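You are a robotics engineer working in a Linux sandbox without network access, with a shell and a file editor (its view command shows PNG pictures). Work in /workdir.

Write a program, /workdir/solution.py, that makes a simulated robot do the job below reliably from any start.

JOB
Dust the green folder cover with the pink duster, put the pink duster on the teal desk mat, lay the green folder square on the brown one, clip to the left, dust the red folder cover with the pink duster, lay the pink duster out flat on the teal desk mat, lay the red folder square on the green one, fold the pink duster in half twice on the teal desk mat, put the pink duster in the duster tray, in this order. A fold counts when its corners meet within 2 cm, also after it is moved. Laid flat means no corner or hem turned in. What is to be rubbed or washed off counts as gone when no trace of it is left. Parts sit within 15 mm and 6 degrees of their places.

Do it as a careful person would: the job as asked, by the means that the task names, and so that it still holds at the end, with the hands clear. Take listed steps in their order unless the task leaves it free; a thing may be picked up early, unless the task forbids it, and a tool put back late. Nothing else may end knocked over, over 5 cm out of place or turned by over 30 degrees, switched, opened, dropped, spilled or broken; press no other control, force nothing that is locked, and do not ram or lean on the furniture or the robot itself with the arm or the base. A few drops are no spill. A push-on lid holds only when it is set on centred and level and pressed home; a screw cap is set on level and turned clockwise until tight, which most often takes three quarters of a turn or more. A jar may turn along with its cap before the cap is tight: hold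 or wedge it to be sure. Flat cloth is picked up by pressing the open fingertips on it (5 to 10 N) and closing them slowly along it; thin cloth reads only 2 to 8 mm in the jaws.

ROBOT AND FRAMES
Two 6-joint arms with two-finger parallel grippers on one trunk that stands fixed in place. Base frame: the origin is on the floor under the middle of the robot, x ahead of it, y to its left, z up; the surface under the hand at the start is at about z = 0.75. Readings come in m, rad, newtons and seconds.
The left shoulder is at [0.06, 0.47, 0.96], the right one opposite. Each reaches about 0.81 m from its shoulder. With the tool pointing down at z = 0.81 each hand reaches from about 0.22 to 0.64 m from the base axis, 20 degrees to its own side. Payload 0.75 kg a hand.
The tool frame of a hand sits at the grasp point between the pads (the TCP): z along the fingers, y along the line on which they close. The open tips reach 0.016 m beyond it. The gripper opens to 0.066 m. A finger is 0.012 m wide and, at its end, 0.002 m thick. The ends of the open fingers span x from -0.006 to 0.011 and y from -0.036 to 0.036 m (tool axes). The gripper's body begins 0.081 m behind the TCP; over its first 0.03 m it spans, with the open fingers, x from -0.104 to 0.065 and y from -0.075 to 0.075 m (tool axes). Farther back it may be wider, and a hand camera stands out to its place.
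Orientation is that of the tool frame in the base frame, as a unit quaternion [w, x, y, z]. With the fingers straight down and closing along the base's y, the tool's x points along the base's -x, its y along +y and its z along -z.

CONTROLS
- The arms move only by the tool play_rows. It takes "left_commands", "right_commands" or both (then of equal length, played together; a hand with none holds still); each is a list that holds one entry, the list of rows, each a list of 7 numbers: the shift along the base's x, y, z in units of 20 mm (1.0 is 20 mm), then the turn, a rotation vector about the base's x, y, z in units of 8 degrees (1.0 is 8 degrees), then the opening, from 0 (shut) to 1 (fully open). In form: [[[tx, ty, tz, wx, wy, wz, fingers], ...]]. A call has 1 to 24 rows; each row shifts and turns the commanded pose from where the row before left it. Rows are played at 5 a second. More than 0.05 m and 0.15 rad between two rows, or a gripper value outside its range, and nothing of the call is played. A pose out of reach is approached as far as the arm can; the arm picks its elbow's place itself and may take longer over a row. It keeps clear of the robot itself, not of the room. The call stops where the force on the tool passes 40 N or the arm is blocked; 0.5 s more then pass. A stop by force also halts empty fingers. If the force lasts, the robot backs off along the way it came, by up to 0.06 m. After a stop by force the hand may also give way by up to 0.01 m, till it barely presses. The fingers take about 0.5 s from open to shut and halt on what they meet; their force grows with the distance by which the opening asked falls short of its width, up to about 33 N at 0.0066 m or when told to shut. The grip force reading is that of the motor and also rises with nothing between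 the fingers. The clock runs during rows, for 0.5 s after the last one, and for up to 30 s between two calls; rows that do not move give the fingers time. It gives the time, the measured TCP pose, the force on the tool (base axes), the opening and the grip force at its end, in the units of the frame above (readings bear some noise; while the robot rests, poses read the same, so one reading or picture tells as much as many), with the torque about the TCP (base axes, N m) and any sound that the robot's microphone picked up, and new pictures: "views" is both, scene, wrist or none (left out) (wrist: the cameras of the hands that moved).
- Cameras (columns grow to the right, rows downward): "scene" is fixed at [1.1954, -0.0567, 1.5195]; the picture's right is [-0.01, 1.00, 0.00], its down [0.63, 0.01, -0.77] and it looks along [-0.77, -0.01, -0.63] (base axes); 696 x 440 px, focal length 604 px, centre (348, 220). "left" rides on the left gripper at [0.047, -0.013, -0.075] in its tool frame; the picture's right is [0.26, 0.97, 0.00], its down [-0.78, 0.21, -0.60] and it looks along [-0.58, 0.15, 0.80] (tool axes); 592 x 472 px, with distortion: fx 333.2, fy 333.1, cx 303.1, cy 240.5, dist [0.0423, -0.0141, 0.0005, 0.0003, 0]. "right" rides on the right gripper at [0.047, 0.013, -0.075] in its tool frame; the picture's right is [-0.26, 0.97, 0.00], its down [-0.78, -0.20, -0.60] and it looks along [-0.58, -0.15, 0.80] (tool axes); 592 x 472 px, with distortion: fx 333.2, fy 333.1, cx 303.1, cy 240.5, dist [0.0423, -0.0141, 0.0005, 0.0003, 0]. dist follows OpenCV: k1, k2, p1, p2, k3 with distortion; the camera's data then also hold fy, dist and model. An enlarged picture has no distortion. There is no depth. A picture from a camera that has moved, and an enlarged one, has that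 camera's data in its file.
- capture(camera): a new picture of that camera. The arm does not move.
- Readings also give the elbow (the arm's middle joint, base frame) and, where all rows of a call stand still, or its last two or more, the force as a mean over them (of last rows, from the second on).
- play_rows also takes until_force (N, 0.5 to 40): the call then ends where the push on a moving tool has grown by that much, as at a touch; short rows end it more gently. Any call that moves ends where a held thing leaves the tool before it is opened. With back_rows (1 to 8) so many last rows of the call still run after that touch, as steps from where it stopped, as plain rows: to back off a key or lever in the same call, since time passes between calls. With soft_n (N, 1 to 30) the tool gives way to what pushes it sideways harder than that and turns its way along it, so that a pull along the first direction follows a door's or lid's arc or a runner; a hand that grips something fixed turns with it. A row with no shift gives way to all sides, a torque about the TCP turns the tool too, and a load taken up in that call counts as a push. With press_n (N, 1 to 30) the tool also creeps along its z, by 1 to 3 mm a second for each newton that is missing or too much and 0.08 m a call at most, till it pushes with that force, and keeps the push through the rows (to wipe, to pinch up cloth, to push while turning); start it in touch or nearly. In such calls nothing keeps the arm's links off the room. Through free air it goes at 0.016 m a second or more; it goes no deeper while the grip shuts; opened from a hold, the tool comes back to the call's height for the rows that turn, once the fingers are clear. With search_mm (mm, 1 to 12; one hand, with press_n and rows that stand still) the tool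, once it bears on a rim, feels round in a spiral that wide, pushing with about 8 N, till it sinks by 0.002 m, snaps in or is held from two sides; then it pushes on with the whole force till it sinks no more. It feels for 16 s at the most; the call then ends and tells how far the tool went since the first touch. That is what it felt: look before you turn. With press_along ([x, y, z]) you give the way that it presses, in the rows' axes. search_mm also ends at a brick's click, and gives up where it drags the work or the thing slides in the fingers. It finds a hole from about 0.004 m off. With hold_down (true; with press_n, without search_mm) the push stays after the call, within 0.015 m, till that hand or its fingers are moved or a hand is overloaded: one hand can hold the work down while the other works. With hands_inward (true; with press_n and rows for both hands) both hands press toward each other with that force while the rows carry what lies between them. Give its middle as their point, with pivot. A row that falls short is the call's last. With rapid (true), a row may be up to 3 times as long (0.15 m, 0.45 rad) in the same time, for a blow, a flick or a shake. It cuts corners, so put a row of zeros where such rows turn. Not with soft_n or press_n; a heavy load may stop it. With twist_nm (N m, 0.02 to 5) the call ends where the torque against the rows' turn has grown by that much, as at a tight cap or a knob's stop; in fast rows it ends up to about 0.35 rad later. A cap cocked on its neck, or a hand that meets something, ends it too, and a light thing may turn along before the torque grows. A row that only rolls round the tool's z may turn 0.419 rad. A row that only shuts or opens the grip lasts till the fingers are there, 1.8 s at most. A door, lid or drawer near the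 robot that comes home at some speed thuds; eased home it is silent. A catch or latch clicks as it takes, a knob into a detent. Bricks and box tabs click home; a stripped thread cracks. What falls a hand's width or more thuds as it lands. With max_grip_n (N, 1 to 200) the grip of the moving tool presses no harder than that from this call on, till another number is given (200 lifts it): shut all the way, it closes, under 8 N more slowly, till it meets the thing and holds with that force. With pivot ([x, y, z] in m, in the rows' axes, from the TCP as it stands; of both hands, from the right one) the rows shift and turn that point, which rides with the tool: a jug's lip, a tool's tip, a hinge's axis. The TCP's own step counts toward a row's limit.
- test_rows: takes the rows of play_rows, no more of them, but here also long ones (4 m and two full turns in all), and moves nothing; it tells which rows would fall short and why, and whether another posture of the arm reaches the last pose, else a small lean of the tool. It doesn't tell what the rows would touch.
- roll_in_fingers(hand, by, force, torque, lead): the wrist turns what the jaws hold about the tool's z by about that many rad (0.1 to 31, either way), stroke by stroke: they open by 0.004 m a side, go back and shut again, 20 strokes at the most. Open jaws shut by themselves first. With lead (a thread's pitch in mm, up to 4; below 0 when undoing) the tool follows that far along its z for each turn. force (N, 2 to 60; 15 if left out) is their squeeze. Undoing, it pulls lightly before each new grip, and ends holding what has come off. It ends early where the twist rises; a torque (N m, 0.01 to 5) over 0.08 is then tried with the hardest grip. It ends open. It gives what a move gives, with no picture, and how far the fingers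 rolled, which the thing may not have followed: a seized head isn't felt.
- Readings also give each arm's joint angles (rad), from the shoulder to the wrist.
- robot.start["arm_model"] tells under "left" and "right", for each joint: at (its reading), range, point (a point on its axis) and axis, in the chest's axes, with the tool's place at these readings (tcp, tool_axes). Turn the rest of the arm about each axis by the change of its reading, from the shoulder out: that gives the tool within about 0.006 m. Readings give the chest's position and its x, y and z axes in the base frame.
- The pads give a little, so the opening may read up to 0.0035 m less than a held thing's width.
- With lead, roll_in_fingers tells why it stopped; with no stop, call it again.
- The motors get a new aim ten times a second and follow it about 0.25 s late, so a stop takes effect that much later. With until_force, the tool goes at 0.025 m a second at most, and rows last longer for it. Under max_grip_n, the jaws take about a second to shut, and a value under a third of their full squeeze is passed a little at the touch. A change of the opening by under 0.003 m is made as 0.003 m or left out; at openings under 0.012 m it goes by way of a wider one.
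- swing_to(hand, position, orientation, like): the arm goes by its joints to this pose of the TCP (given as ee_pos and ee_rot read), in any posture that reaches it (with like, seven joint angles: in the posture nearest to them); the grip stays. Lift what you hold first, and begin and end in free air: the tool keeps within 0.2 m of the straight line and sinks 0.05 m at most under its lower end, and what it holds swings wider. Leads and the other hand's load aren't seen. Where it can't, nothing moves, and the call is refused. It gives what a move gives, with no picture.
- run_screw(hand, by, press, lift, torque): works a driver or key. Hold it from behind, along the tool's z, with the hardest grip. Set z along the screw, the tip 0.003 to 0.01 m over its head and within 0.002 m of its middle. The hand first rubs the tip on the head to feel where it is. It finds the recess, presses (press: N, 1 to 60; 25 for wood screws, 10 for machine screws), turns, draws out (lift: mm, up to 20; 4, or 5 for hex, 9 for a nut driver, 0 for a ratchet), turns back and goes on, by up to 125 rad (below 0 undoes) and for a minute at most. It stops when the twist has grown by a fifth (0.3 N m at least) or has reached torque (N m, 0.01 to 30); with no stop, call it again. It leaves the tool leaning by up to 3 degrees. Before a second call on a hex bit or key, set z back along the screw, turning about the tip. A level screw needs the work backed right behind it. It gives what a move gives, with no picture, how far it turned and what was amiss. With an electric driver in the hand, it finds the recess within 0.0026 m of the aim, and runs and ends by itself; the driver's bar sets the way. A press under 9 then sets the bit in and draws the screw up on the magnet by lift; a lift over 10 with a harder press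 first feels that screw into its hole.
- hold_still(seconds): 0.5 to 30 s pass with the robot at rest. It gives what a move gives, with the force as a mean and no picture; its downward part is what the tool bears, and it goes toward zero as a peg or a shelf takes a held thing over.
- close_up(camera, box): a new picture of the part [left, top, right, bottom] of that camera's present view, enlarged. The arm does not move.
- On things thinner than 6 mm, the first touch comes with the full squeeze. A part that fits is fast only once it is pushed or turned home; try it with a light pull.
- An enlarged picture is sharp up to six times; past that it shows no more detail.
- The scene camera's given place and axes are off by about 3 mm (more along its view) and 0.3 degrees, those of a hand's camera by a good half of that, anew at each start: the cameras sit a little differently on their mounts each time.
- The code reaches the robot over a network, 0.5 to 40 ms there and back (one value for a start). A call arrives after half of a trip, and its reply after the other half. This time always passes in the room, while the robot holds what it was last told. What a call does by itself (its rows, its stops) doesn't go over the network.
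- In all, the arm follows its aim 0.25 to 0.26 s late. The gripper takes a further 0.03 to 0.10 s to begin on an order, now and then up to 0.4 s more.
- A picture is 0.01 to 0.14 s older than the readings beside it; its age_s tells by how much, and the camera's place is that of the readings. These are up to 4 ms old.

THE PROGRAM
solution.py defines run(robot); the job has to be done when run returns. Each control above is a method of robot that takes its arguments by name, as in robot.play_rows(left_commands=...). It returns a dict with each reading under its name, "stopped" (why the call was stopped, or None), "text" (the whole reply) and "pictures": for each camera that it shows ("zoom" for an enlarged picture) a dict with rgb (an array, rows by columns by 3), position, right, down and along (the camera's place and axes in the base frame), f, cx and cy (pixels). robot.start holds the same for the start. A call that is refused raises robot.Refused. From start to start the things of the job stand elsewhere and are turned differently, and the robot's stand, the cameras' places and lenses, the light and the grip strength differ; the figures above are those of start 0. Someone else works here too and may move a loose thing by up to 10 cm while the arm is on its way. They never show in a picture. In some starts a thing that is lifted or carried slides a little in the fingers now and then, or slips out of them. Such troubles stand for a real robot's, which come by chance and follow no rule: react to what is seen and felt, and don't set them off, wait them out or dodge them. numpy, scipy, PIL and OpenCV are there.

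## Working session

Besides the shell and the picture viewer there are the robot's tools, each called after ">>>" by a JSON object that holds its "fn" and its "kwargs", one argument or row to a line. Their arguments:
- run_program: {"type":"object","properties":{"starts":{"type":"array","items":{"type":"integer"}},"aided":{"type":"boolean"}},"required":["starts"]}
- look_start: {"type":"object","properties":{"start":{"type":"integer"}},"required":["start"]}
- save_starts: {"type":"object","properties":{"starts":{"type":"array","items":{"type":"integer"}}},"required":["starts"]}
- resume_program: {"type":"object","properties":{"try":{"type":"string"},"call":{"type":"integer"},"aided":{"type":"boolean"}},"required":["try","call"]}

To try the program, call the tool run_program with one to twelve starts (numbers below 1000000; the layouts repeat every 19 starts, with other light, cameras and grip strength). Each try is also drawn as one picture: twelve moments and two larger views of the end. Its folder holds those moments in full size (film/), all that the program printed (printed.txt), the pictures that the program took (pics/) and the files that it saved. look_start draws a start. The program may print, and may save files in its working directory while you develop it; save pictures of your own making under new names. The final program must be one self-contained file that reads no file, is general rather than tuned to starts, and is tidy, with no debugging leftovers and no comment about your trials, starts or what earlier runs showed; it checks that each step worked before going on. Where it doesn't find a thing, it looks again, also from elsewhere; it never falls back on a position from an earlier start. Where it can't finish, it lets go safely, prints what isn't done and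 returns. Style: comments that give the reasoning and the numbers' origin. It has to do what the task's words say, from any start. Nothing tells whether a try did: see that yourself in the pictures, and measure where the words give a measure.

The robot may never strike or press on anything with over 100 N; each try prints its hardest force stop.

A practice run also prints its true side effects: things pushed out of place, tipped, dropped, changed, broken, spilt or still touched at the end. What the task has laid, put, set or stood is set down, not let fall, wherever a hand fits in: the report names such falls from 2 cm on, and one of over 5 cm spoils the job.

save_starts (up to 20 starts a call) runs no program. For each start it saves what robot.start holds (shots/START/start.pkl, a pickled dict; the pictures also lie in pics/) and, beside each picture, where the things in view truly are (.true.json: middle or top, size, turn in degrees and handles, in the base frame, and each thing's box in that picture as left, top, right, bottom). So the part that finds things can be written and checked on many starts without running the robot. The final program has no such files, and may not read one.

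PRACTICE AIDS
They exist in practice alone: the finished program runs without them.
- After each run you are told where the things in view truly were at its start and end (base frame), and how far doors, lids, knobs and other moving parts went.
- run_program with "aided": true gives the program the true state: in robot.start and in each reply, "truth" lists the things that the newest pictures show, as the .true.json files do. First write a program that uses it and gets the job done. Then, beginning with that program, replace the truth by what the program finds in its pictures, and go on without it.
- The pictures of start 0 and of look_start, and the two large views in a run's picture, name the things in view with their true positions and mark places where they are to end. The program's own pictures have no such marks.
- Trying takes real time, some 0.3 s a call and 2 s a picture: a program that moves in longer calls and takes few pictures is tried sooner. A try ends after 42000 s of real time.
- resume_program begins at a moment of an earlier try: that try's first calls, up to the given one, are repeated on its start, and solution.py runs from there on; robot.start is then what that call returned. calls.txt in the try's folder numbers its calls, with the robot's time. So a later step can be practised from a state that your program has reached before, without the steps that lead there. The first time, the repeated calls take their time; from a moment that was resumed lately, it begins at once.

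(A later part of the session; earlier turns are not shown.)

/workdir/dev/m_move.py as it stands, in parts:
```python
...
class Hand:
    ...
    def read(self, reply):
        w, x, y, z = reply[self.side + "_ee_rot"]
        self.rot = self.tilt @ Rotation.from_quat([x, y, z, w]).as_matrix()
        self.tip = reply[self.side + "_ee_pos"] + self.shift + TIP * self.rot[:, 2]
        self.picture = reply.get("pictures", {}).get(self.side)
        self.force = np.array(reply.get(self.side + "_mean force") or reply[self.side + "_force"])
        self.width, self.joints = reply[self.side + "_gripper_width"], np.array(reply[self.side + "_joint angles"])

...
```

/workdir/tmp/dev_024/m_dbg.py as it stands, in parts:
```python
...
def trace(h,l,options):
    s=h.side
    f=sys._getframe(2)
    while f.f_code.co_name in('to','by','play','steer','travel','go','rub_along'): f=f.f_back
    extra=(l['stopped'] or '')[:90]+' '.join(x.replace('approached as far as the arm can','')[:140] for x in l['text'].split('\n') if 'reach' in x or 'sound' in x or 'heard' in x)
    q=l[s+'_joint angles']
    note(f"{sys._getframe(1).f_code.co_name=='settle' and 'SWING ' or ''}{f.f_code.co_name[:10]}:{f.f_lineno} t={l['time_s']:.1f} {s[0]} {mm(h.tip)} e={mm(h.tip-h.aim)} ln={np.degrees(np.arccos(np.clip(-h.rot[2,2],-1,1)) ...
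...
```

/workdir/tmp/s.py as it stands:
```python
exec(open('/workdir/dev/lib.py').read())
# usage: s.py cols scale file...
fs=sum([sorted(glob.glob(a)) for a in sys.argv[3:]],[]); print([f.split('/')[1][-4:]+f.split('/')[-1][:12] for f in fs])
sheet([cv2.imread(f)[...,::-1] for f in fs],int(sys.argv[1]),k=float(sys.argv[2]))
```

View /workdir/tmp/a.png

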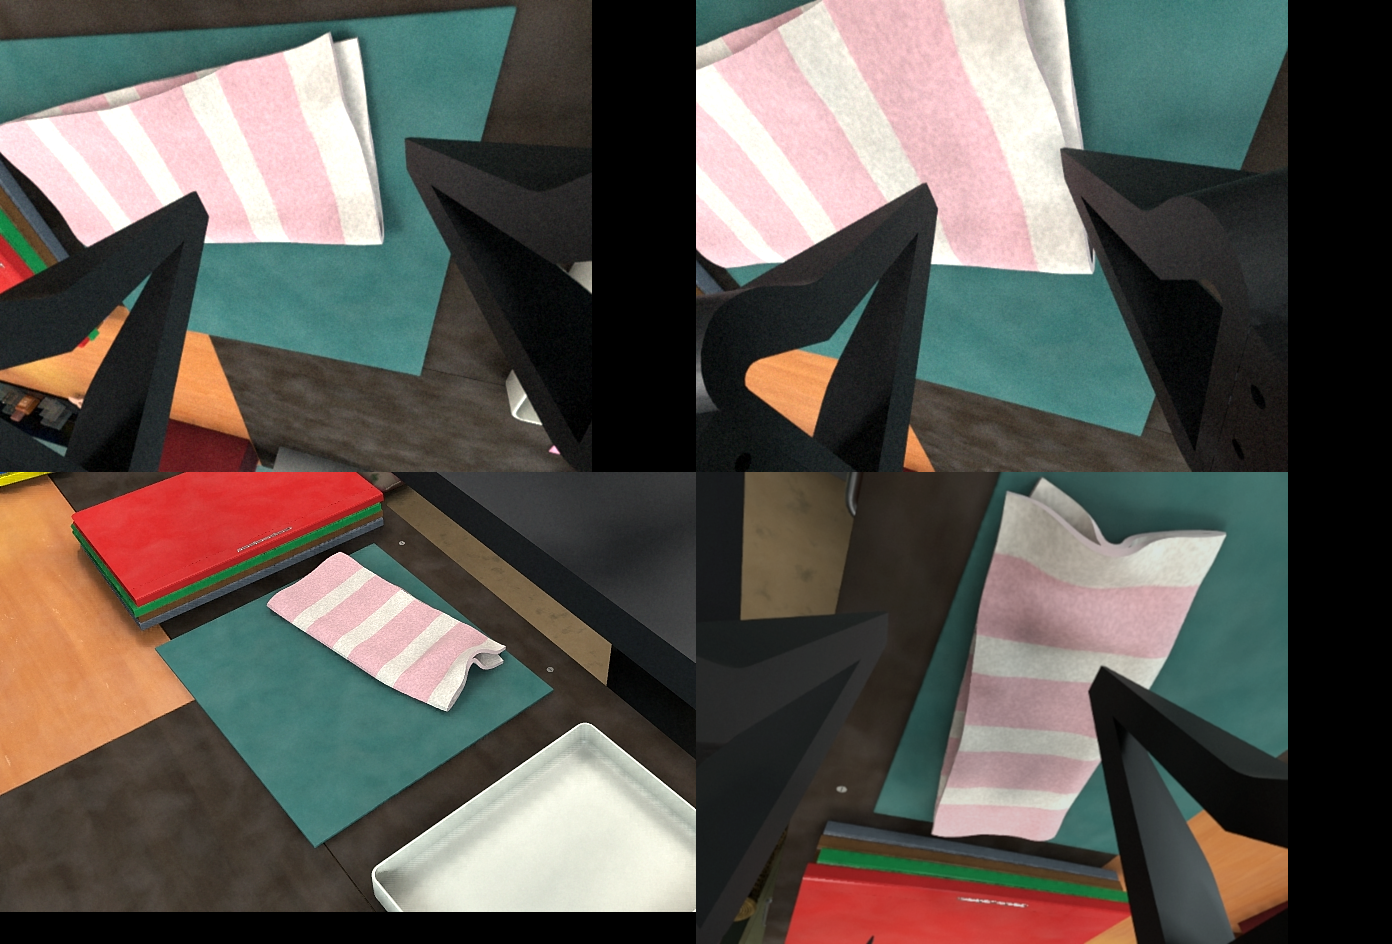

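```bash
cd /workdir; n=$(grep -n '### fold the duster twice' runs/025_start7014/trace.txt | sed -n 2p | cut -d: -f1); sed -n "$n,\$p" runs/025_start7014/trace.txt | grep "pinch:906\|## scene\|err wrist" | cut -c1-150 | head -50
```

```text
## scene [[277 -41 764] [341 -323 767] [341 -318 761] [291 -29 757]] 0.51 0.784 
# err wrist [1 6] [0 0]
pinch:906 t=555.2 l [312 -64 796] e=[-5 0 -12] ln=6 F=[-4 8 -2] w=3.4 g=6  
pinch:906 t=555.2 r [351 -306 807] e=[-11 -4 -3] ln=4 F=[-1 1 -5] w=3.7 g=16  
## scene [[278 -39 763] [329 -327 767] [326 -318 762] [278 -37 757]] 0.5 0.772 
# err wrist [-1 8] [-2 1]
pinch:906 t=578.4 l [307 -64 800] e=[-4 1 -10] ln=4 F=[-5 12 -1] w=4.0 g=21  
pinch:906 t=578.4 r [343 -309 805] e=[-11 -4 -5] ln=1 F=[0 1 -6] w=4.3 g=21  
## scene [[273 -40 768] [319 -329 765] [314 -320 763] [271 -43 760]] 0.51 0.771 
# err wrist [-1 6] [-4 -1]
pinch:906 t=600.7 l [307 -67 801] e=[-3 0 -8] ln=3 F=[-8 14 -1] w=4.3 g=21  
pinch:906 t=600.7 r [331 -314 805] e=[-11 -5 -5] ln=1 F=[-2 0 -6] w=6.8 g=2  
## scene [[275 -38 766] [308 -331 766] [306 -323 762] [270 -39 759]] 0.51 0.77 
# err wrist [-4 8] [-2 1]
pinch:906 t=623.1 l [306 -67 803] e=[-2 1 -8] ln=5 F=[-8 17 1] w=4.7 g=21  
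pinch:906 t=623.1 r [322 -311 804] e=[-11 -3 -6] ln=4 F=[-2 0 -6] w=6.5 g=2  
## scene [[271 -39 766] [298 -330 768] [294 -323 764] [268 -42 758]] 0.51 0.771 
# err wrist [-1 8] [-4 1]
pinch:906 t=645.3 l [304 -64 797] e=[-5 1 -12] ln=3 F=[-6 12 0] w=4.7 g=18  
pinch:906 t=645.3 r [312 -314 806] e=[-11 -5 -4] ln=2 F=[-1 1 -5] w=6.2 g=4  
## scene [[275 -34 767] [286 -331 768] [283 -323 763] [272 -37 757]] 0.52 0.77 
# err wrist [-3 7] [-4 2]
pinch:906 t=662.7 l [305 -65 802] e=[-5 -2 -7] ln=2 F=[-8 14 1] w=5.0 g=14  
pinch:906 t=662.7 r [303 -316 808] e=[-9 -4 -2] ln=1 F=[-2 0 -6] w=4.3 g=21  
## scene [[278 -33 767] [273 -329 767] [272 -323 762] [272 -36 757]] 0.53 0.77 
# err wrist [-5 6] [-1 1]
pinch:906 t=686.5 l [298 -66 807] e=[-2 -1 -3] ln=5 F=[-8 17 0] w=5.9 g=4  
pinch:906 t=686.5 r [296 -313 811] e=[-5 -2 0] ln=5 F=[-1 0 -6] w=4.7 g=15  
## scene [[273 -33 766] [266 -328 766] [266 -320 761] [269 -34 757]] 0.51 0.77 
# err wrist [-3 5] [0 1]
pinch:906 t=704.0 l [304 -66 802] e=[-1 -1 -7] ln=3 F=[-7 17 1] w=4.7 g=18  
pinch:906 t=704.0 r [291 -312 807] e=[-3 -3 -3] ln=2 F=[-2 0 -6] w=4.7 g=14  
## scene [[276 -32 763] [263 -327 767] [262 -316 762] [267 -33 758]] 0.5 0.771 
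# err wrist [-9 7] [-1 2]
pinch:906 t=722.0 l [300 -59 798] e=[-3 2 -12] ln=1 F=[-5 9 -3] w=4.7 g=21  
pinch:906 t=722.0 r [286 -310 809] e=[-3 -1 -1] ln=1 F=[-2 0 -6] w=4.3 g=21  
## scene [[282 -30 774] [256 -322 764] [258 -315 759] [282 -40 757]] 0.51 0.776 
# err wrist [-11 7] [0 0]
pinch:906 t=740.2 l [300 -60 807] e=[-3 -2 -1] ln=5 F=[-8 18 0] w=4.7 g=20  
pinch:906 t=740.2 r [277 -307 804] e=[-6 -2 -4] ln=4 F=[-2 0 -6] w=4.3 g=21  
## scene [[276 -26 764] [251 -320 762] [251 -312 757] [265 -30 756]] 0.52 0.771 
# err wrist [-11 5] [-1 0]
pinch:906 t=762.5 l [295 -59 803] e=[-3 0 -6] ln=3 F=[-8 18 0] w=3.7 g=5  
pinch:906 t=762.5 r [274 -305 806] e=[-5 -2 -2] ln=2 F=[-1 -1 -6] w=4.3 g=21  
## scene [[279 -27 764] [249 -320 760] [247 -311 755] [266 -28 756]] 0.52 0.775 
# err wrist [-14 5] [-4 0]
pinch:906 t=780.1 l [290 -59 798] e=[-5 2 -13] ln=1 F=[-4 9 -1] w=4.7 g=22  
pinch:906 t=780.1 r [270 -308 805] e=[-3 -3 -1] ln=1 F=[-1 0 -6] w=4.7 g=21  
```

```bash
cd /workdir; cat runs/025_start7017/printed.txt | head; n=$(grep -n '### dust the red' runs/025_start7017/trace.txt | head -1 | cut -d: -f1); sed -n "$n,\$p" runs/025_start7017/trace.txt | grep -v " r \[.*ln=3[0-9]\|^# moved\|^# push" | cut -c1-190 | head -100
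```

```text
Could not dust the red cover: what was held slipped out of the fingers
Could not dust the red cover: the duster lies too bunched for two hands
Could not dust the red cover: the duster lies too bunched for two hands
Not done: dust the red cover; lay the duster out flat; lay the red folder on the green one; put the tray back in its place; fold the duster twice; put the duster in the tray; leave the stack square.
### dust the red cover
## find from_scene red [413 206 799] -2.4 0.95
## find from_scene teal [458 -191 754] 0.6 1.0
## scene [[326 -48 757] [323 -344 757] [589 -341 757] [589 -46 759]] 1.0 0.764 
# err scene [-3 5] [-3 -2] [0 -2] [0 5]
hover:887 t=268.4 l [326 -55 866] e=[-4 4 -2] ln=7 F=[-7 13 -1] w=66.0 g=0  
hover:887 t=268.4 r [325 -323 875] e=[-2 -1 7] ln=7 F=[0 1 3] w=66.0 g=0  
# cal left 91 [0 0 0] [ 0. -0.  0.]
# cal right 98 [0 0 0] [-0.2  0.1 -0. ]
## wrist [[326 -48 757] [323 -344 757] [589 -341 757] [589 -46 759]] 1.0 0.764 
# err wrist [1 1] [0 0]
pinch:893 t=269.8 l [331 -62 811] e=[-2 1 3] ln=8 F=[0 -2 3] w=34.4 g=0  
pinch:893 t=269.8 r [328 -322 815] e=[-2 -2 8] ln=7 F=[0 1 3] w=31.6 g=0  
# off low left [-2 1 53] w 34.4
# off low right [-2 -2 58] w 31.6
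pinch:895 t=271.2 l [333 -62 779] e=[-2 2 3] ln=9 F=[1 -3 3] w=31.6 g=0  
pinch:895 t=271.2 r [332 -323 779] e=[0 -4 8] ln=9 F=[1 0 3] w=31.6 g=0  
pinch:896 t=272.3 l [334 -57 757] e=[-1 8 -1] ln=9 F=[-8 18 5] w=31.6 g=0  
pinch:896 t=272.3 r [330 -320 761] e=[0 -3 8] ln=9 F=[2 -1 3] w=31.6 g=0  
# off down left [1 6 0] w 31.6
# off down right [0 1 3] w 31.6
pinch:901 t=274.8 l [333 -63 757] e=[0 0 0] ln=10 F=[-6 12 7] w=11.4 g=0  stopped in row 7 (left hand): the held thing left the tool; the commanded pose is now the 
pinch:901 t=274.8 r [326 -320 757] e=[0 0 0] ln=9 F=[-1 -1 9] w=12.0 g=0  stopped in row 7 (left hand): the held thing left the tool; the commanded pose is now the 
pinch:901 t=276.1 l [338 -68 758] e=[3 -3 1] ln=12 F=[-4 8 5] w=2.4 g=33  
pinch:901 t=276.1 r [334 -315 758] e=[4 2 1] ln=12 F=[-1 -1 9] w=2.4 g=33  
# off shut left [5 -5 0] w 2.4
# off shut right [5 6 0] w 2.4
pinch:906 t=277.5 l [348 -68 794] e=[-3 0 -8] ln=11 F=[-7 13 -1] w=2.4 g=33  
pinch:906 t=277.5 r [343 -315 800] e=[-4 0 -3] ln=10 F=[0 2 -5] w=2.4 g=33  
# off lifted left [15 -5 37] w 2.4
# off lifted right [13 5 43] w 2.4
hold_aside:1070 t=278.9 l [349 -69 883] e=[-1 -1 -20] ln=13 F=[-1 1 -4] w=2.4 g=33  
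hold_aside:1070 t=278.9 r [345 -315 899] e=[-2 0 -4] ln=10 F=[0 2 -5] w=2.4 g=33  
hold_aside:1071 t=282.3 l [186 119 1165] e=[6 -11 2] ln=10 F=[4 -10 8] w=2.4 g=33  
hold_aside:1071 t=282.3 r [185 -123 1161] e=[5 7 -2] ln=9 F=[3 9 6] w=2.4 g=33  
## find from_scene red [413 206 799] -2.4 0.97
rub:1090 t=285.9 l [439 233 828] e=[-5 -2 4] ln=1 F=[-8 5 2] w=2.4 g=34  
rub:1094 t=287.2 l [459 230 803] e=[-5 -4 6] ln=1 F=[-10 5 4] w=2.2 g=33  
rub:1108 t=290.1 l [268 286 804] e=[6 -3 7] ln=1 F=[6 -3 -2] w=2.0 g=33  
rub:1108 t=292.8 l [564 240 803] e=[-4 -10 9] ln=1 F=[-14 4 8] w=2.0 g=33  
rub:1108 t=295.4 l [266 234 803] e=[7 -3 7] ln=1 F=[6 -5 0] w=2.0 g=33  
rub:1108 t=298.1 l [564 187 803] e=[-3 -11 8] ln=1 F=[-17 7 6] w=2.0 g=33  
rub:1108 t=300.8 l [267 180 803] e=[10 -5 7] ln=1 F=[6 -6 3] w=2.0 g=33  
rub:1108 t=303.4 l [561 136 803] e=[-3 -9 8] ln=5 F=[-16 8 6] w=2.0 g=33  
rub:1108 t=306.1 l [264 128 803] e=[8 -3 6] ln=1 F=[5 -6 1] w=2.0 g=33  
rub:1108 t=309.9 l [262 134 802] e=[6 2 9] ln=1 F=[-2 10 10] w=2.0 g=33  
rub:1108 t=315.5 l [570 125 803] e=[7 6 7] ln=9 F=[-13 10 7] w=2.0 g=33  
rub:1108 t=319.9 l [570 260 802] e=[0 -17 4] ln=2 F=[11 -7 4] w=2.0 g=33  
rub:1108 t=325.0 l [266 286 804] e=[4 -4 8] ln=1 F=[6 -5 -1] w=2.0 g=33  
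rub:1108 t=329.4 l [260 135 803] e=[5 4 8] ln=1 F=[-3 9 7] w=2.0 g=33  
hold_aside:1070 t=330.8 l [259 134 891] e=[4 3 -3] ln=1 F=[0 2 -4] w=2.0 g=33  
hold_aside:1071 t=334.0 l [186 121 1166] e=[6 -9 3] ln=10 F=[3 -10 7] w=2.0 g=33  
hold_aside:1071 t=334.0 r [189 -123 1162] e=[9 8 -1] ln=9 F=[3 9 6] w=2.4 g=33  
## find from_scene red [413 206 799] -2.3 0.97
## wiped red f[414 198 792]-2/0
rub:1090 t=337.7 l [442 234 829] e=[-3 -1 5] ln=1 F=[-8 4 1] w=2.0 g=33  
rub:1094 t=338.9 l [460 231 803] e=[-4 -3 6] ln=1 F=[-9 4 3] w=2.0 g=33  
rub:1108 t=341.9 l [268 287 804] e=[6 -2 7] ln=1 F=[6 -3 -2] w=2.0 g=33  
rub:1108 t=344.5 l [566 242 802] e=[-3 -9 9] ln=1 F=[-14 6 7] w=2.0 g=33  
rub:1108 t=347.1 l [268 234 802] e=[7 -2 7] ln=1 F=[6 -4 0] w=2.0 g=33  
rub:1108 t=349.8 l [563 189 802] e=[-4 -9 9] ln=1 F=[-16 7 6] w=2.0 g=33  
rub:1108 t=352.4 l [265 181 802] e=[7 -3 7] ln=1 F=[6 -6 0] w=2.0 g=33  
rub:1108 t=355.0 l [560 134 802] e=[-4 -11 8] ln=5 F=[-16 8 6] w=2.0 g=33  
rub:1108 t=357.7 l [265 127 802] e=[9 -4 8] ln=1 F=[7 -6 2] w=0.0 g=25  
Traceback (most recent call last):
  File "solution.py" line 1739 in run
    step()
    ~~~~^^
  File "solution.py" line 1726 in <lambda>
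    "dust the red cover": lambda: duster.dust("red" RED_TOP),
                                  ~~~~~~~~~~~^^^^^^^^^^^^^^^^
  File "solution.py" line 1144 in dust
    cover = self.wipe(colour cover strokes 5 + 0.7 * again)
  File "solution.py" line 1122 in wipe
    strokes = self.rub(cover strokes force lambda: watchful and self.desk.has_moved(colour cover))
  File "solution.py" line 1108 in rub
    self.rub_along(tips)
    ~~~~~~~~~~~~~~^^^^^^
  File "solution.py" line 1082 in rub_along
    play(*paths)
    ~~~~^^^^^^^^
  File "solution.py" line 256 in play
    raise Slipped("what was held slipped out of the fingers")
<run_path>.Slipped: what was held slipped out of the fingers

set_down:1027 t=359.4 l [257 134 865] e=[0 0 0] ln=1 F=[-2 2 -1] w=0.0 g=25  stopped in row 3 (left hand): the held thing left the tool; the commanded pose is now the 
set_down:1027 t=360.5 l [257 133 941] e=[1 2 -9] ln=1 F=[-1 1 -4] w=0.0 g=25  
park:703 t=362.4 l [165 215 1023] e=[5 -5 3] ln=0 F=[3 -6 3] w=65.6 g=0  
lay_by_cor:1016 t=367.7 r [352 -300 863] e=[-1 3 5] ln=9 F=[2 3 1] w=2.4 g=33  
lay_by_cor:1016 t=368.9 r [336 -317 792] e=[0 4 8] ln=9 F=[2 0 3] w=2.4 g=33  
lay_by_cor:1017 t=370.0 r [337 -321 764] e=[0 4 7] ln=9 F=[1 1 4] w=2.4 g=32  
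let_go:914 t=372.1 r [316 -327 846] e=[-5 -1 -2] ln=8 F=[0 0 -4] w=32.2 g=0  
park:703 t=374.7 r [160 -223 1020] e=[0 -3 0] ln=0 F=[-2 -5 -3] w=66.0 g=0  
let_go_saf:1712 t=376.6 l [165 214 1078] e=[0 -2 0] ln=1 F=[-3 6 -6] w=65.6 g=0  
let_go_saf:1712 t=378.5 r [160 -223 1077] e=[0 0 0] ln=0 F=[-2 -4 -5] w=66.0 g=0  
park:703 t=380.3 l [164 216 1022] e=[4 -4 2] ln=1 F=[4 -5 3] w=65.6 g=0  
park:703 t=380.3 r [163 -217 1023] e=[3 3 3] ln=0 F=[3 5 2] w=66.0 g=0  
### dust the red cover
## find from_scene red [413 205 799] -2.3 0.95
## find from_scene teal [458 -191 754] 0.6 1.0
```

```bash
cd /workdir; ls runs/025_start7017/pics | tail -42 | head -42 | tr '\n' ' '; tail -32 runs/025_start7017/calls.txt | cut -c1-200
```

```text
272_zoom.json 272_zoom.png 276_zoom.json 276_zoom.png 277_zoom.json 277_zoom.png 278_zoom.json 278_zoom.png 280_zoom.json 280_zoom.png 283_zoom.json 283_zoom.png 285_zoom.json 285_zoom.png 287_zoom.json 287_zoom.png 289_zoom.json 289_zoom.png 292_zoom.json 292_zoom.png 294_zoom.json 294_zoom.png 308_scene.json 308_scene.png 309_zoom.json 309_zoom.png 310_zoom.json 310_zoom.png 311_zoom.json 311_zoom.png 312_zoom.json 312_zoom.png 316_scene.json 316_scene.png 317_zoom.json 317_zoom.png 318_zoom.json 318_zoom.png 319_zoom.json 319_zoom.png 320_zoom.json 320_zoom.png 258 352.4 s play_rows
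259 352.4 s close_up
260 355.0 s play_rows
261 355.1 s close_up
262 357.7 s play_rows
263 359.4 s play_rows
264 360.5 s play_rows
265 362.4 s play_rows
266 367.7 s play_rows
267 368.9 s play_rows
268 370.0 s play_rows
269 372.1 s play_rows
270 374.7 s play_rows
271 376.6 s play_rows
272 378.5 s play_rows
273 380.3 s play_rows
274 380.3 s capture
275 380.6 s close_up
276 380.7 s close_up
277 380.8 s close_up
278 380.9 s close_up
279 382.8 s play_rows
280 384.7 s play_rows
281 386.5 s play_rows
282 386.5 s capture
283 386.8 s close_up
284 386.9 s close_up
285 387.0 s close_up
286 387.1 s close_up
287 389.0 s play_rows
288 391.0 s play_rows
289 392.7 s play_rows
```

```bash
cd /workdir; python tmp/s.py 3 0.7 runs/025_start7017/pics/28[579]_zoom.png runs/025_start7017/pics/29[24]_zoom.png runs/025_start7017/pics/308_scene.png runs/025_start7017/pics/31[01]_zoom.png runs/025_start7017/film/*1[01]*.png; ls runs/025_start7017/film; grep "^## scene" runs/025_start7017/trace.txt | tail -2
```

```text
['7017285_zoom.png', '7017287_zoom.png', '7017289_zoom.png', '7017292_zoom.png', '7017294_zoom.png', '7017308_scene.pn', '7017310_zoom.png', '7017311_zoom.png', '701710_352s.png', '701711_393s.png']
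00_0s.png
01_15s.png
02_35s.png
03_64s.png
04_94s.png
05_128s.png
06_155s.png
07_183s.png
08_239s.png
09_295s.png
10_352s.png
11_393s.png
## scene [[426 -186 757] [323 -343 766] [432 -273 757] [530 -114 757]] 0.41 0.791 
## scene [[426 -186 757] [323 -343 766] [432 -273 757] [530 -114 757]] 0.41 0.791 
```

View /workdir/tmp/a.png

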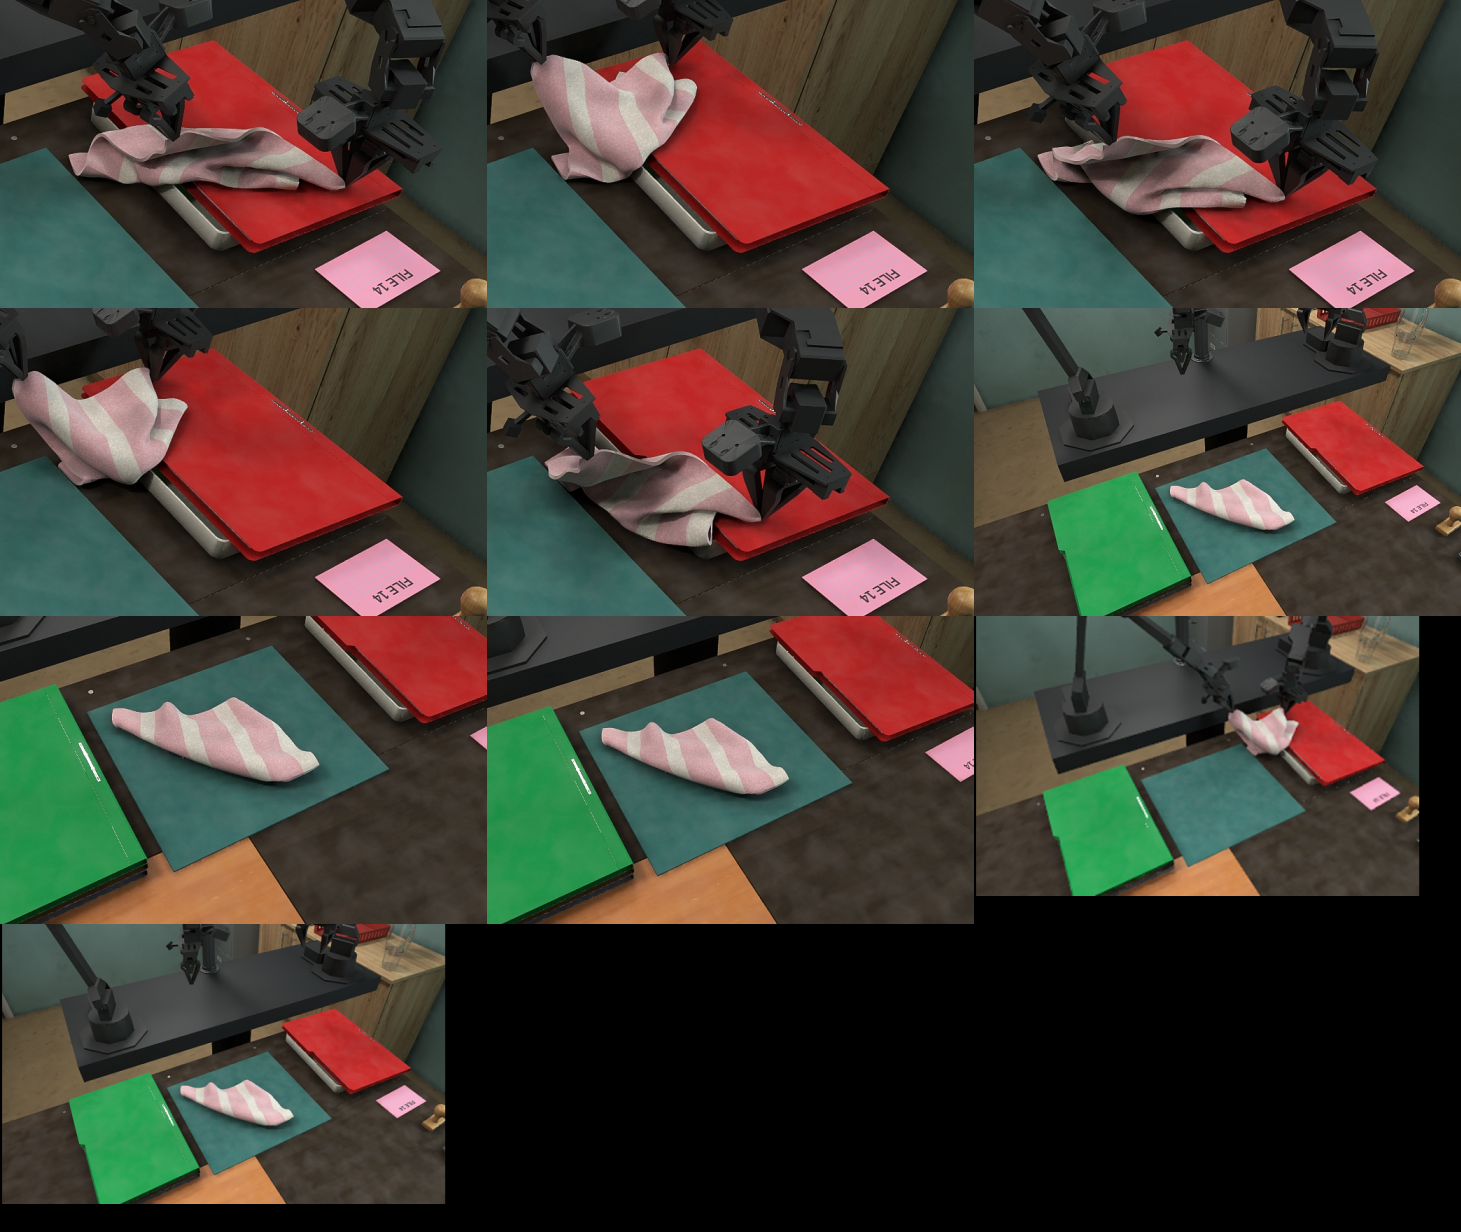

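```bash
cd /workdir; ls runs/025_start7017/pics/*_left.png | tr '\n' ' '; echo; grep -c "left the tool" runs/02[2-5]_*/trace.txt | grep -v ":0"; grep -h "left the tool" runs/02[2-5]_*/trace.txt | cut -c1-150 | head -30
```

```text
runs/025_start7017/pics/000_left.png runs/025_start7017/pics/010_left.png runs/025_start7017/pics/019_left.png runs/025_start7017/pics/230_left.png runs/025_start7017/pics/238_left.png 
runs/022_start4022/trace.txt:2
runs/022_start5015/trace.txt:2
runs/023_start6005/trace.txt:2
runs/023_start6006/trace.txt:6
runs/023_start6008/trace.txt:1
runs/023_start6013/trace.txt:2
runs/023_start6017/trace.txt:8
runs/023_start6019/trace.txt:4
runs/023_start6020/trace.txt:4
runs/023_start6021/trace.txt:8
runs/024_start7013/trace.txt:2
runs/024_start7023/trace.txt:2
runs/024_start7025/trace.txt:2
runs/025_start7011/trace.txt:2
runs/025_start7014/trace.txt:6
runs/025_start7017/trace.txt:4
runs/025_start7026/trace.txt:2
runs/025_start7031/trace.txt:4
runs/025_start7041/trace.txt:2
pinch:903 t=373.3 l [427 47 760] e=[0 0 0] ln=9 F=[-4 5 9] w=7.8 g=0  stopped in row 7 (left hand): the held thing left the tool; the commanded pose i
pinch:903 t=373.3 r [433 -211 758] e=[0 0 0] ln=9 F=[-1 0 9] w=8.8 g=1  stopped in row 7 (left hand): the held thing left the tool; the commanded pose
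pinch:903 t=227.6 l [384 28 758] e=[0 0 0] ln=9 F=[-3 5 8] w=15.9 g=0  stopped in row 6 (left hand): the held thing left the tool; the commanded pose 
pinch:903 t=227.6 r [388 -222 758] e=[0 0 0] ln=8 F=[-3 -3 9] w=16.6 g=1  stopped in row 6 (left hand): the held thing left the tool; the commanded po
pinch:904 t=235.8 l [351 46 756] e=[0 0 0] ln=9 F=[-1 2 8] w=15.4 g=4  stopped in row 6 (left hand): the held thing left the tool; the commanded pose 
pinch:904 t=235.8 r [345 -207 759] e=[0 0 0] ln=9 F=[-1 0 9] w=15.4 g=3  stopped in row 6 (left hand): the held thing left the tool; the commanded pos
lay_down:1023 t=368.5 l [583 50 957] e=[0 0 0] ln=35 F=[1 -2 0] w=2.7 g=23  stopped in row 6 (right hand): the held thing left the tool; the commanded
lay_down:1023 t=368.5 r [581 -217 966] e=[0 0 0] ln=24 F=[2 1 2] w=0.8 g=0  stopped in row 6 (right hand): the held thing left the tool; the commanded
pinch:904 t=619.8 l [351 36 755] e=[0 0 0] ln=11 F=[-2 3 9] w=15.2 g=0  stopped in row 6 (left hand): the held thing left the tool; the commanded pose
pinch:904 t=619.8 r [346 -187 756] e=[0 0 0] ln=10 F=[-3 -1 9] w=16.0 g=1  stopped in row 6 (left hand): the held thing left the tool; the commanded p
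lay_down:1024 t=665.0 l [371 58 762] e=[0 0 0] ln=10 F=[2 -2 0] w=0.0 g=17  stopped in row 4 (left hand): the held thing left the tool; the commanded 
lay_down:1024 t=665.0 r [368 -221 763] e=[0 0 0] ln=10 F=[1 -1 0] w=2.7 g=15  stopped in row 4 (left hand): the held thing left the tool; the commande
pinch:904 t=528.9 r [290 -307 763] e=[0 0 0] ln=2 F=[0 0 7] w=7.8 g=4  stopped in row 7 (right hand): the held thing left the tool; the commanded pose
pinch:904 t=305.0 l [329 -71 761] e=[0 0 0] ln=10 F=[1 -2 8] w=14.3 g=1  stopped in row 6 (left hand): the held thing left the tool; the commanded pos
pinch:904 t=305.0 r [321 -327 757] e=[0 0 0] ln=9 F=[0 -1 8] w=15.7 g=0  stopped in row 6 (left hand): the held thing left the tool; the commanded pos
pinch:904 t=309.2 l [428 8 760] e=[0 0 0] ln=11 F=[-6 7 8] w=11.4 g=0  stopped in row 7 (left hand): the held thing left the tool; the commanded pose 
pinch:904 t=309.2 r [434 -217 757] e=[0 0 0] ln=11 F=[-1 -1 9] w=9.1 g=10  stopped in row 7 (left hand): the held thing left the tool; the commanded p
pinch:909 t=464.0 r [414 -178 790] e=[0 0 0] ln=1 F=[3 2 0] w=0.0 g=21  stopped in row 4 (right hand): the held thing left the tool; the commanded pos
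pinch:909 t=502.7 r [406 -178 793] e=[0 0 0] ln=1 F=[-2 -2 0] w=0.0 g=18  stopped in row 4 (right hand): the held thing left the tool; the commanded p
pinch:904 t=517.0 r [403 -177 756] e=[0 0 0] ln=2 F=[0 1 5] w=7.0 g=2  stopped in row 7 (right hand): the held thing left the tool; the commanded pose
pinch:909 t=589.9 r [407 -175 791] e=[0 0 0] ln=1 F=[3 2 0] w=0.0 g=13  stopped in row 4 (right hand): the held thing left the tool; the commanded pos
pinch:909 t=644.4 r [405 -176 792] e=[0 0 0] ln=2 F=[-3 -3 0] w=0.0 g=0  stopped in row 4 (right hand): the held thing left the tool; the commanded po
pinch:909 t=661.7 r [409 -177 791] e=[0 0 0] ln=2 F=[-2 -3 0] w=0.0 g=26  stopped in row 4 (right hand): the held thing left the tool; the commanded p
pinch:904 t=375.8 l [380 57 757] e=[0 0 0] ln=4 F=[0 3 8] w=10.1 g=2  stopped in row 7 (right hand): the held thing left the tool; the commanded pose 
pinch:904 t=375.8 r [298 -198 761] e=[0 0 0] ln=4 F=[0 -2 10] w=8.8 g=0  stopped in row 7 (right hand): the held thing left the tool; the commanded po
pinch:904 t=449.0 l [378 62 756] e=[0 0 0] ln=2 F=[-3 4 9] w=16.4 g=0  stopped in row 6 (right hand): the held thing left the tool; the commanded pose
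pinch:904 t=449.0 r [295 -198 762] e=[0 0 0] ln=1 F=[-1 -1 11] w=16.8 g=3  stopped in row 6 (right hand): the held thing left the tool; the commanded 
pinch:909 t=413.6 r [347 -41 789] e=[0 0 0] ln=3 F=[2 2 0] w=0.0 g=0  stopped in row 4 (right hand): the held thing left the tool; the commanded pose 
pinch:909 t=450.8 r [353 -35 786] e=[0 0 0] ln=3 F=[1 3 0] w=0.0 g=0  stopped in row 4 (right hand): the held thing left the tool; the commanded pose 
pinch:909 t=478.1 r [347 -44 789] e=[0 0 0] ln=3 F=[2 2 0] w=0.0 g=10  stopped in row 4 (right hand): the held thing left the tool; the commanded pose
```

```bash
cd /workdir; grep "left the tool" runs/02[45]_*/trace.txt | grep " l \[" | cut -c6-140; python tmp/s.py 3 0.8 runs/025_start7017/pics/{019,238}_left.png runs/025_start7017/pics/238_right.png  runs/025_start7016/pics/0[12]?_left.png; grep -h "rub:1108.* l \[" runs/025_start70*/trace.txt | sed 's/.* w=//' | sort | uniq -c | sort -k2 -n | awk '{printf "%s:%s,%s ", $1,$2,$3}'
```

```text
024_start7013/trace.txt:pinch:901 t=211.9 l [357 37 758] e=[0 0 0] ln=9 F=[-2 4 8] w=15.5 g=3  stopped in row 6 (left hand): the held t
024_start7023/trace.txt:pinch:901 t=284.4 l [365 36 759] e=[0 0 0] ln=9 F=[-1 2 9] w=6.9 g=0  stopped in row 7 (left hand): the held th
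024_start7025/trace.txt:pinch:901 t=235.5 l [310 -56 757] e=[0 0 0] ln=9 F=[-1 3 8] w=15.4 g=3  stopped in row 6 (left hand): the held 
025_start7011/trace.txt:pinch:901 t=462.4 l [374 37 758] e=[0 0 0] ln=10 F=[-1 0 9] w=7.2 g=0  stopped in row 7 (left hand): the held t
025_start7014/trace.txt:pinch:901 t=14.1 l [318 -18 761] e=[0 0 0] ln=10 F=[-1 1 9] w=7.1 g=0  stopped in row 7 (left hand): the held t
025_start7014/trace.txt:pinch:901 t=683.9 l [288 -65 765] e=[0 0 0] ln=6 F=[-1 2 9] w=8.7 g=9  stopped in row 7 (right hand): the held 
025_start7014/trace.txt:pinch:901 t=737.1 l [292 -58 764] e=[0 0 0] ln=6 F=[-4 10 9] w=7.1 g=2  stopped in row 7 (right hand): the held
025_start7017/trace.txt:pinch:901 t=274.8 l [333 -63 757] e=[0 0 0] ln=10 F=[-6 12 7] w=11.4 g=0  stopped in row 7 (left hand): the hel
025_start7017/trace.txt:set_down:1027 t=359.4 l [257 134 865] e=[0 0 0] ln=1 F=[-2 2 -1] w=0.0 g=25  stopped in row 3 (left hand): the 
025_start7026/trace.txt:pinch:901 t=316.3 l [365 -5 760] e=[0 0 0] ln=10 F=[-3 4 9] w=7.5 g=8  stopped in row 7 (right hand): the held 
025_start7031/trace.txt:pinch:906 t=741.5 l [364 22 777] e=[0 0 0] ln=8 F=[-2 6 1] w=2.0 g=33  stopped in row 4 (right hand): the held 
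025_start7031/trace.txt:pinch:901 t=799.3 l [356 35 788] e=[0 0 0] ln=9 F=[-2 -4 18] w=7.9 g=0  stopped in row 7 (right hand): the held
025_start7041/trace.txt:pinch:901 t=13.0 l [348 38 757] e=[0 0 0] ln=10 F=[-1 1 7] w=15.5 g=5  stopped in row 6 (left hand): the held t
['7017019_left.png', '7017238_left.png', '7017238_right.pn', '7016010_left.png', '7016019_left.png']
1:0.0,g=25 1:1.6,g=28 16:1.6,g=27 2:1.7,g=28 6:1.7,g=27 1:1.8,g=22 2:1.9,g=23 25:1.9,g=22 1:2.0,g=21 18:2.0,g=33 23:2.0,g=22 2:2.2,g=34 17:2.2,g=32 37:2.2,g=33 1:2.3,g=32 1:2.3,g=34 3:2.3,g=27 3:2.3,g=29 34:2.3,g=28 40:2.3,g=33 1:2.4,g=30 3:2.4,g=19 10:2.4,g=31 11:2.4,g=34 15:2.4,g=20 104:2.4,g=33 117:2.4,g=32 1:2.5,g=21 4:2.5,g=33 9:2.5,g=20 11:2.5,g=18 13:2.5,g=17 15:2.5,g=27 15:2.5,g=28 16:2.5,g=29 6:2.6,g=33 9:2.6,g=30 10:2.6,g=31 12:2.6,g=27 1:2.7,g=23 3:2.7,g=32 2:2.8,g=22 5:2.8,g=20 18:2.8,g=21 1:3.0,g=31 1:3.0,g=32 1:3.2,g=6 10:3.2,g=5 2:3.5,g=6 13:3.5,g=5 
```

View /workdir/tmp/a.png

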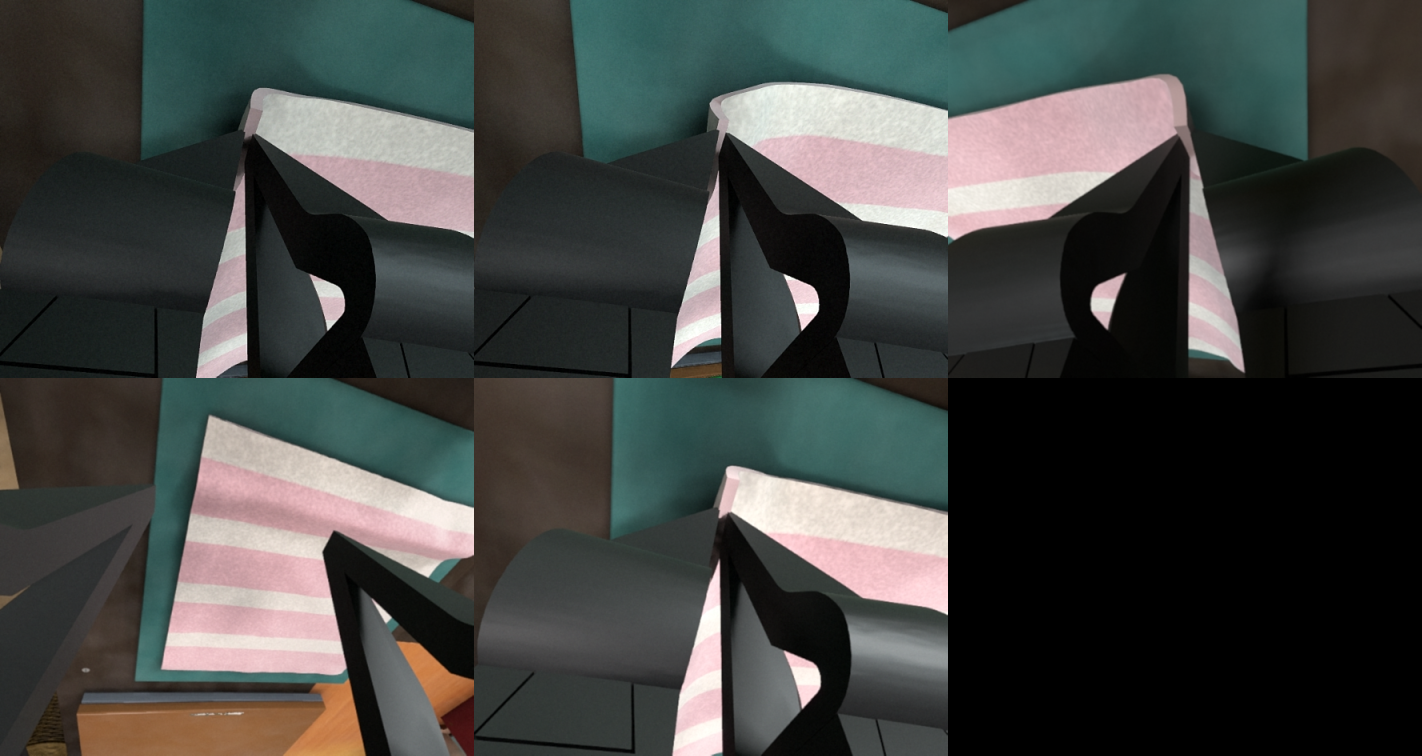

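```bash
cd /workdir; cat > tmp/creep.py <<'E'
import re,glob,sys,numpy as np
def nums(s): return np.array(list(map(float,re.findall(r'-?\d+\.?\d*',s))))
for run in sys.argv[1:]:
  for f in sorted(glob.glob(f'runs/{run}_*/trace.txt')):
    L=open(f).read().split('\n'); out=[]; tips={}; bias=np.zeros(3); ws=[]
    for l in L:
        if l.startswith('# bias'): bias=nums(l)
        m=re.match(r'rub:\d+ t=\S+ ([lr]) .* w=(\S+) g=(\S+)',l)
        if m and m[1]=='l': ws.append(m[2])
        m=re.match(r'lay_down:\d+ t=\S+ ([lr]) \[(.*?)\].* w=(\S+) g=(\S+)',l)
        if m: tips[m[1]]=(nums(m[2]),m[3],m[4])
        if l.startswith('## laid') and tips:
            c=nums(l.split(']]')[0]).reshape(4,3); le=c[0]-c[1]; le=le/np.linalg.norm(le); ah=np.cross(le,[0,0,1])
            a=c[0]+bias-tips['l'][0]; b=c[1]+bias-tips['r'][0]
            out.append(f"L({a@ah:.0f},{a@le:.0f}) w{tips['l'][1]}/{tips['l'][2]} R({b@ah:.0f},{b@le:.0f}) w{tips['r'][1]} n{len(ws)} o{l.split(']] ')[1].split()[0]}"); tips={}; ws=[]
    print(f[5:18],' | '.join(out))
E
python tmp/creep.py 024 025
```

```text
024_start7012 L(-11,17) w2.9/8 R(-16,-18) w2.9 n0 o1.0
024_start7013 L(-11,15) w2.9/8 R(-10,-19) w3.6 n0 o1.0
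024_start7015 L(-6,21) w3.8/8 R(-11,-17) w3.2 n0 o1.0
024_start7018 L(-10,17) w2.4/33 R(-14,-18) w2.4 n0 o1.0
024_start7019 L(-13,14) w2.4/29 R(-10,-20) w2.4 n0 o1.0
024_start7021 L(-1,15) w3.2/26 R(-11,-18) w3.0 n0 o1.0
024_start7022 L(-9,37) w3.4/6 R(-12,1) w3.4 n0 o1.0
024_start7023 L(-20,13) w4.6/4 R(-11,-14) w3.5 n0 o0.98
024_start7024 L(-15,16) w2.5/23 R(-12,-19) w2.5 n0 o1.0
024_start7025 L(-13,18) w2.3/32 R(-9,-20) w2.3 n0 o1.0
024_start7028 
024_start7029 L(-11,15) w3.5/6 R(-9,-19) w3.5 n0 o1.0
025_start7011 L(-9,16) w1.7/22 R(-14,-15) w2.9 n28 o1.0 | L(-13,13) w3.2/5 R(-15,-17) w2.9 n30 o1.0
025_start7014 L(-1,14) w2.5/17 R(-11,-22) w2.8 n28 o1.0 | L(-17,9) w2.5/21 R(-11,-17) w2.5 n30 o0.99
025_start7016 L(-16,18) w2.4/31 R(-9,-21) w2.4 n29 o1.0 | L(-16,16) w2.2/32 R(-12,-18) w2.4 n30 o1.0
025_start7017 L(-15,17) w2.4/33 R(-17,-19) w2.4 n32 o1.0
025_start7020 L(-10,23) w2.4/33 R(-11,-13) w1.3 n51 o0.99 | L(-12,17) w2.2/34 R(-17,-16) w2.5 n57 o1.0
025_start7026 L(2,13) w1.7/27 R(-12,-20) w2.9 n31 o1.0 | L(-13,17) w2.5/27 R(-13,-17) w2.3 n0 o1.0 | L(-13,17) w2.3/27 R(-16,-16) w2.5 n35 o1.0
025_start7027 L(-16,17) w2.3/33 R(-15,-15) w2.3 n31 o1.0 | L(-18,14) w2.3/27 R(-14,-18) w2.3 n42 o1.0
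025_start7031 L(-15,17) w2.3/33 R(-15,-19) w2.5 n30 o1.0 | L(-11,19) w2.3/29 R(-13,-18) w2.3 n51 o0.95 | L(-3,4) w2.3/26 R(-14,-18) w2.5 n0 o0.91 | L(-16,-3) w2.3/33 R(-16,-20) w2.3 n0 o0.97
025_start7040 L(-14,16) w2.4/30 R(-16,-19) w2.4 n30 o1.0 | L(-12,17) w2.2/32 R(-17,-17) w2.4 n32 o1.0
025_start7041 L(-10,21) w2.4/33 R(-14,-15) w2.4 n36 o1.0 | L(-10,17) w2.4/33 R(-15,-16) w2.2 n34 o1.0
025_start7043 L(-8,15) w1.9/22 R(-15,-13) w2.4 n37 o1.0 | L(-17,19) w2.4/19 R(-14,-15) w2.9 n35 o1.0
025_start7048 L(-11,16) w2.4/32 R(-13,-16) w2.4 n32 o1.0 | L(-12,18) w2.4/32 R(-11,-17) w2.4 n37 o1.0 | L(-11,20) w2.4/32 R(-12,-19) w2.4 n0 o1.0
```

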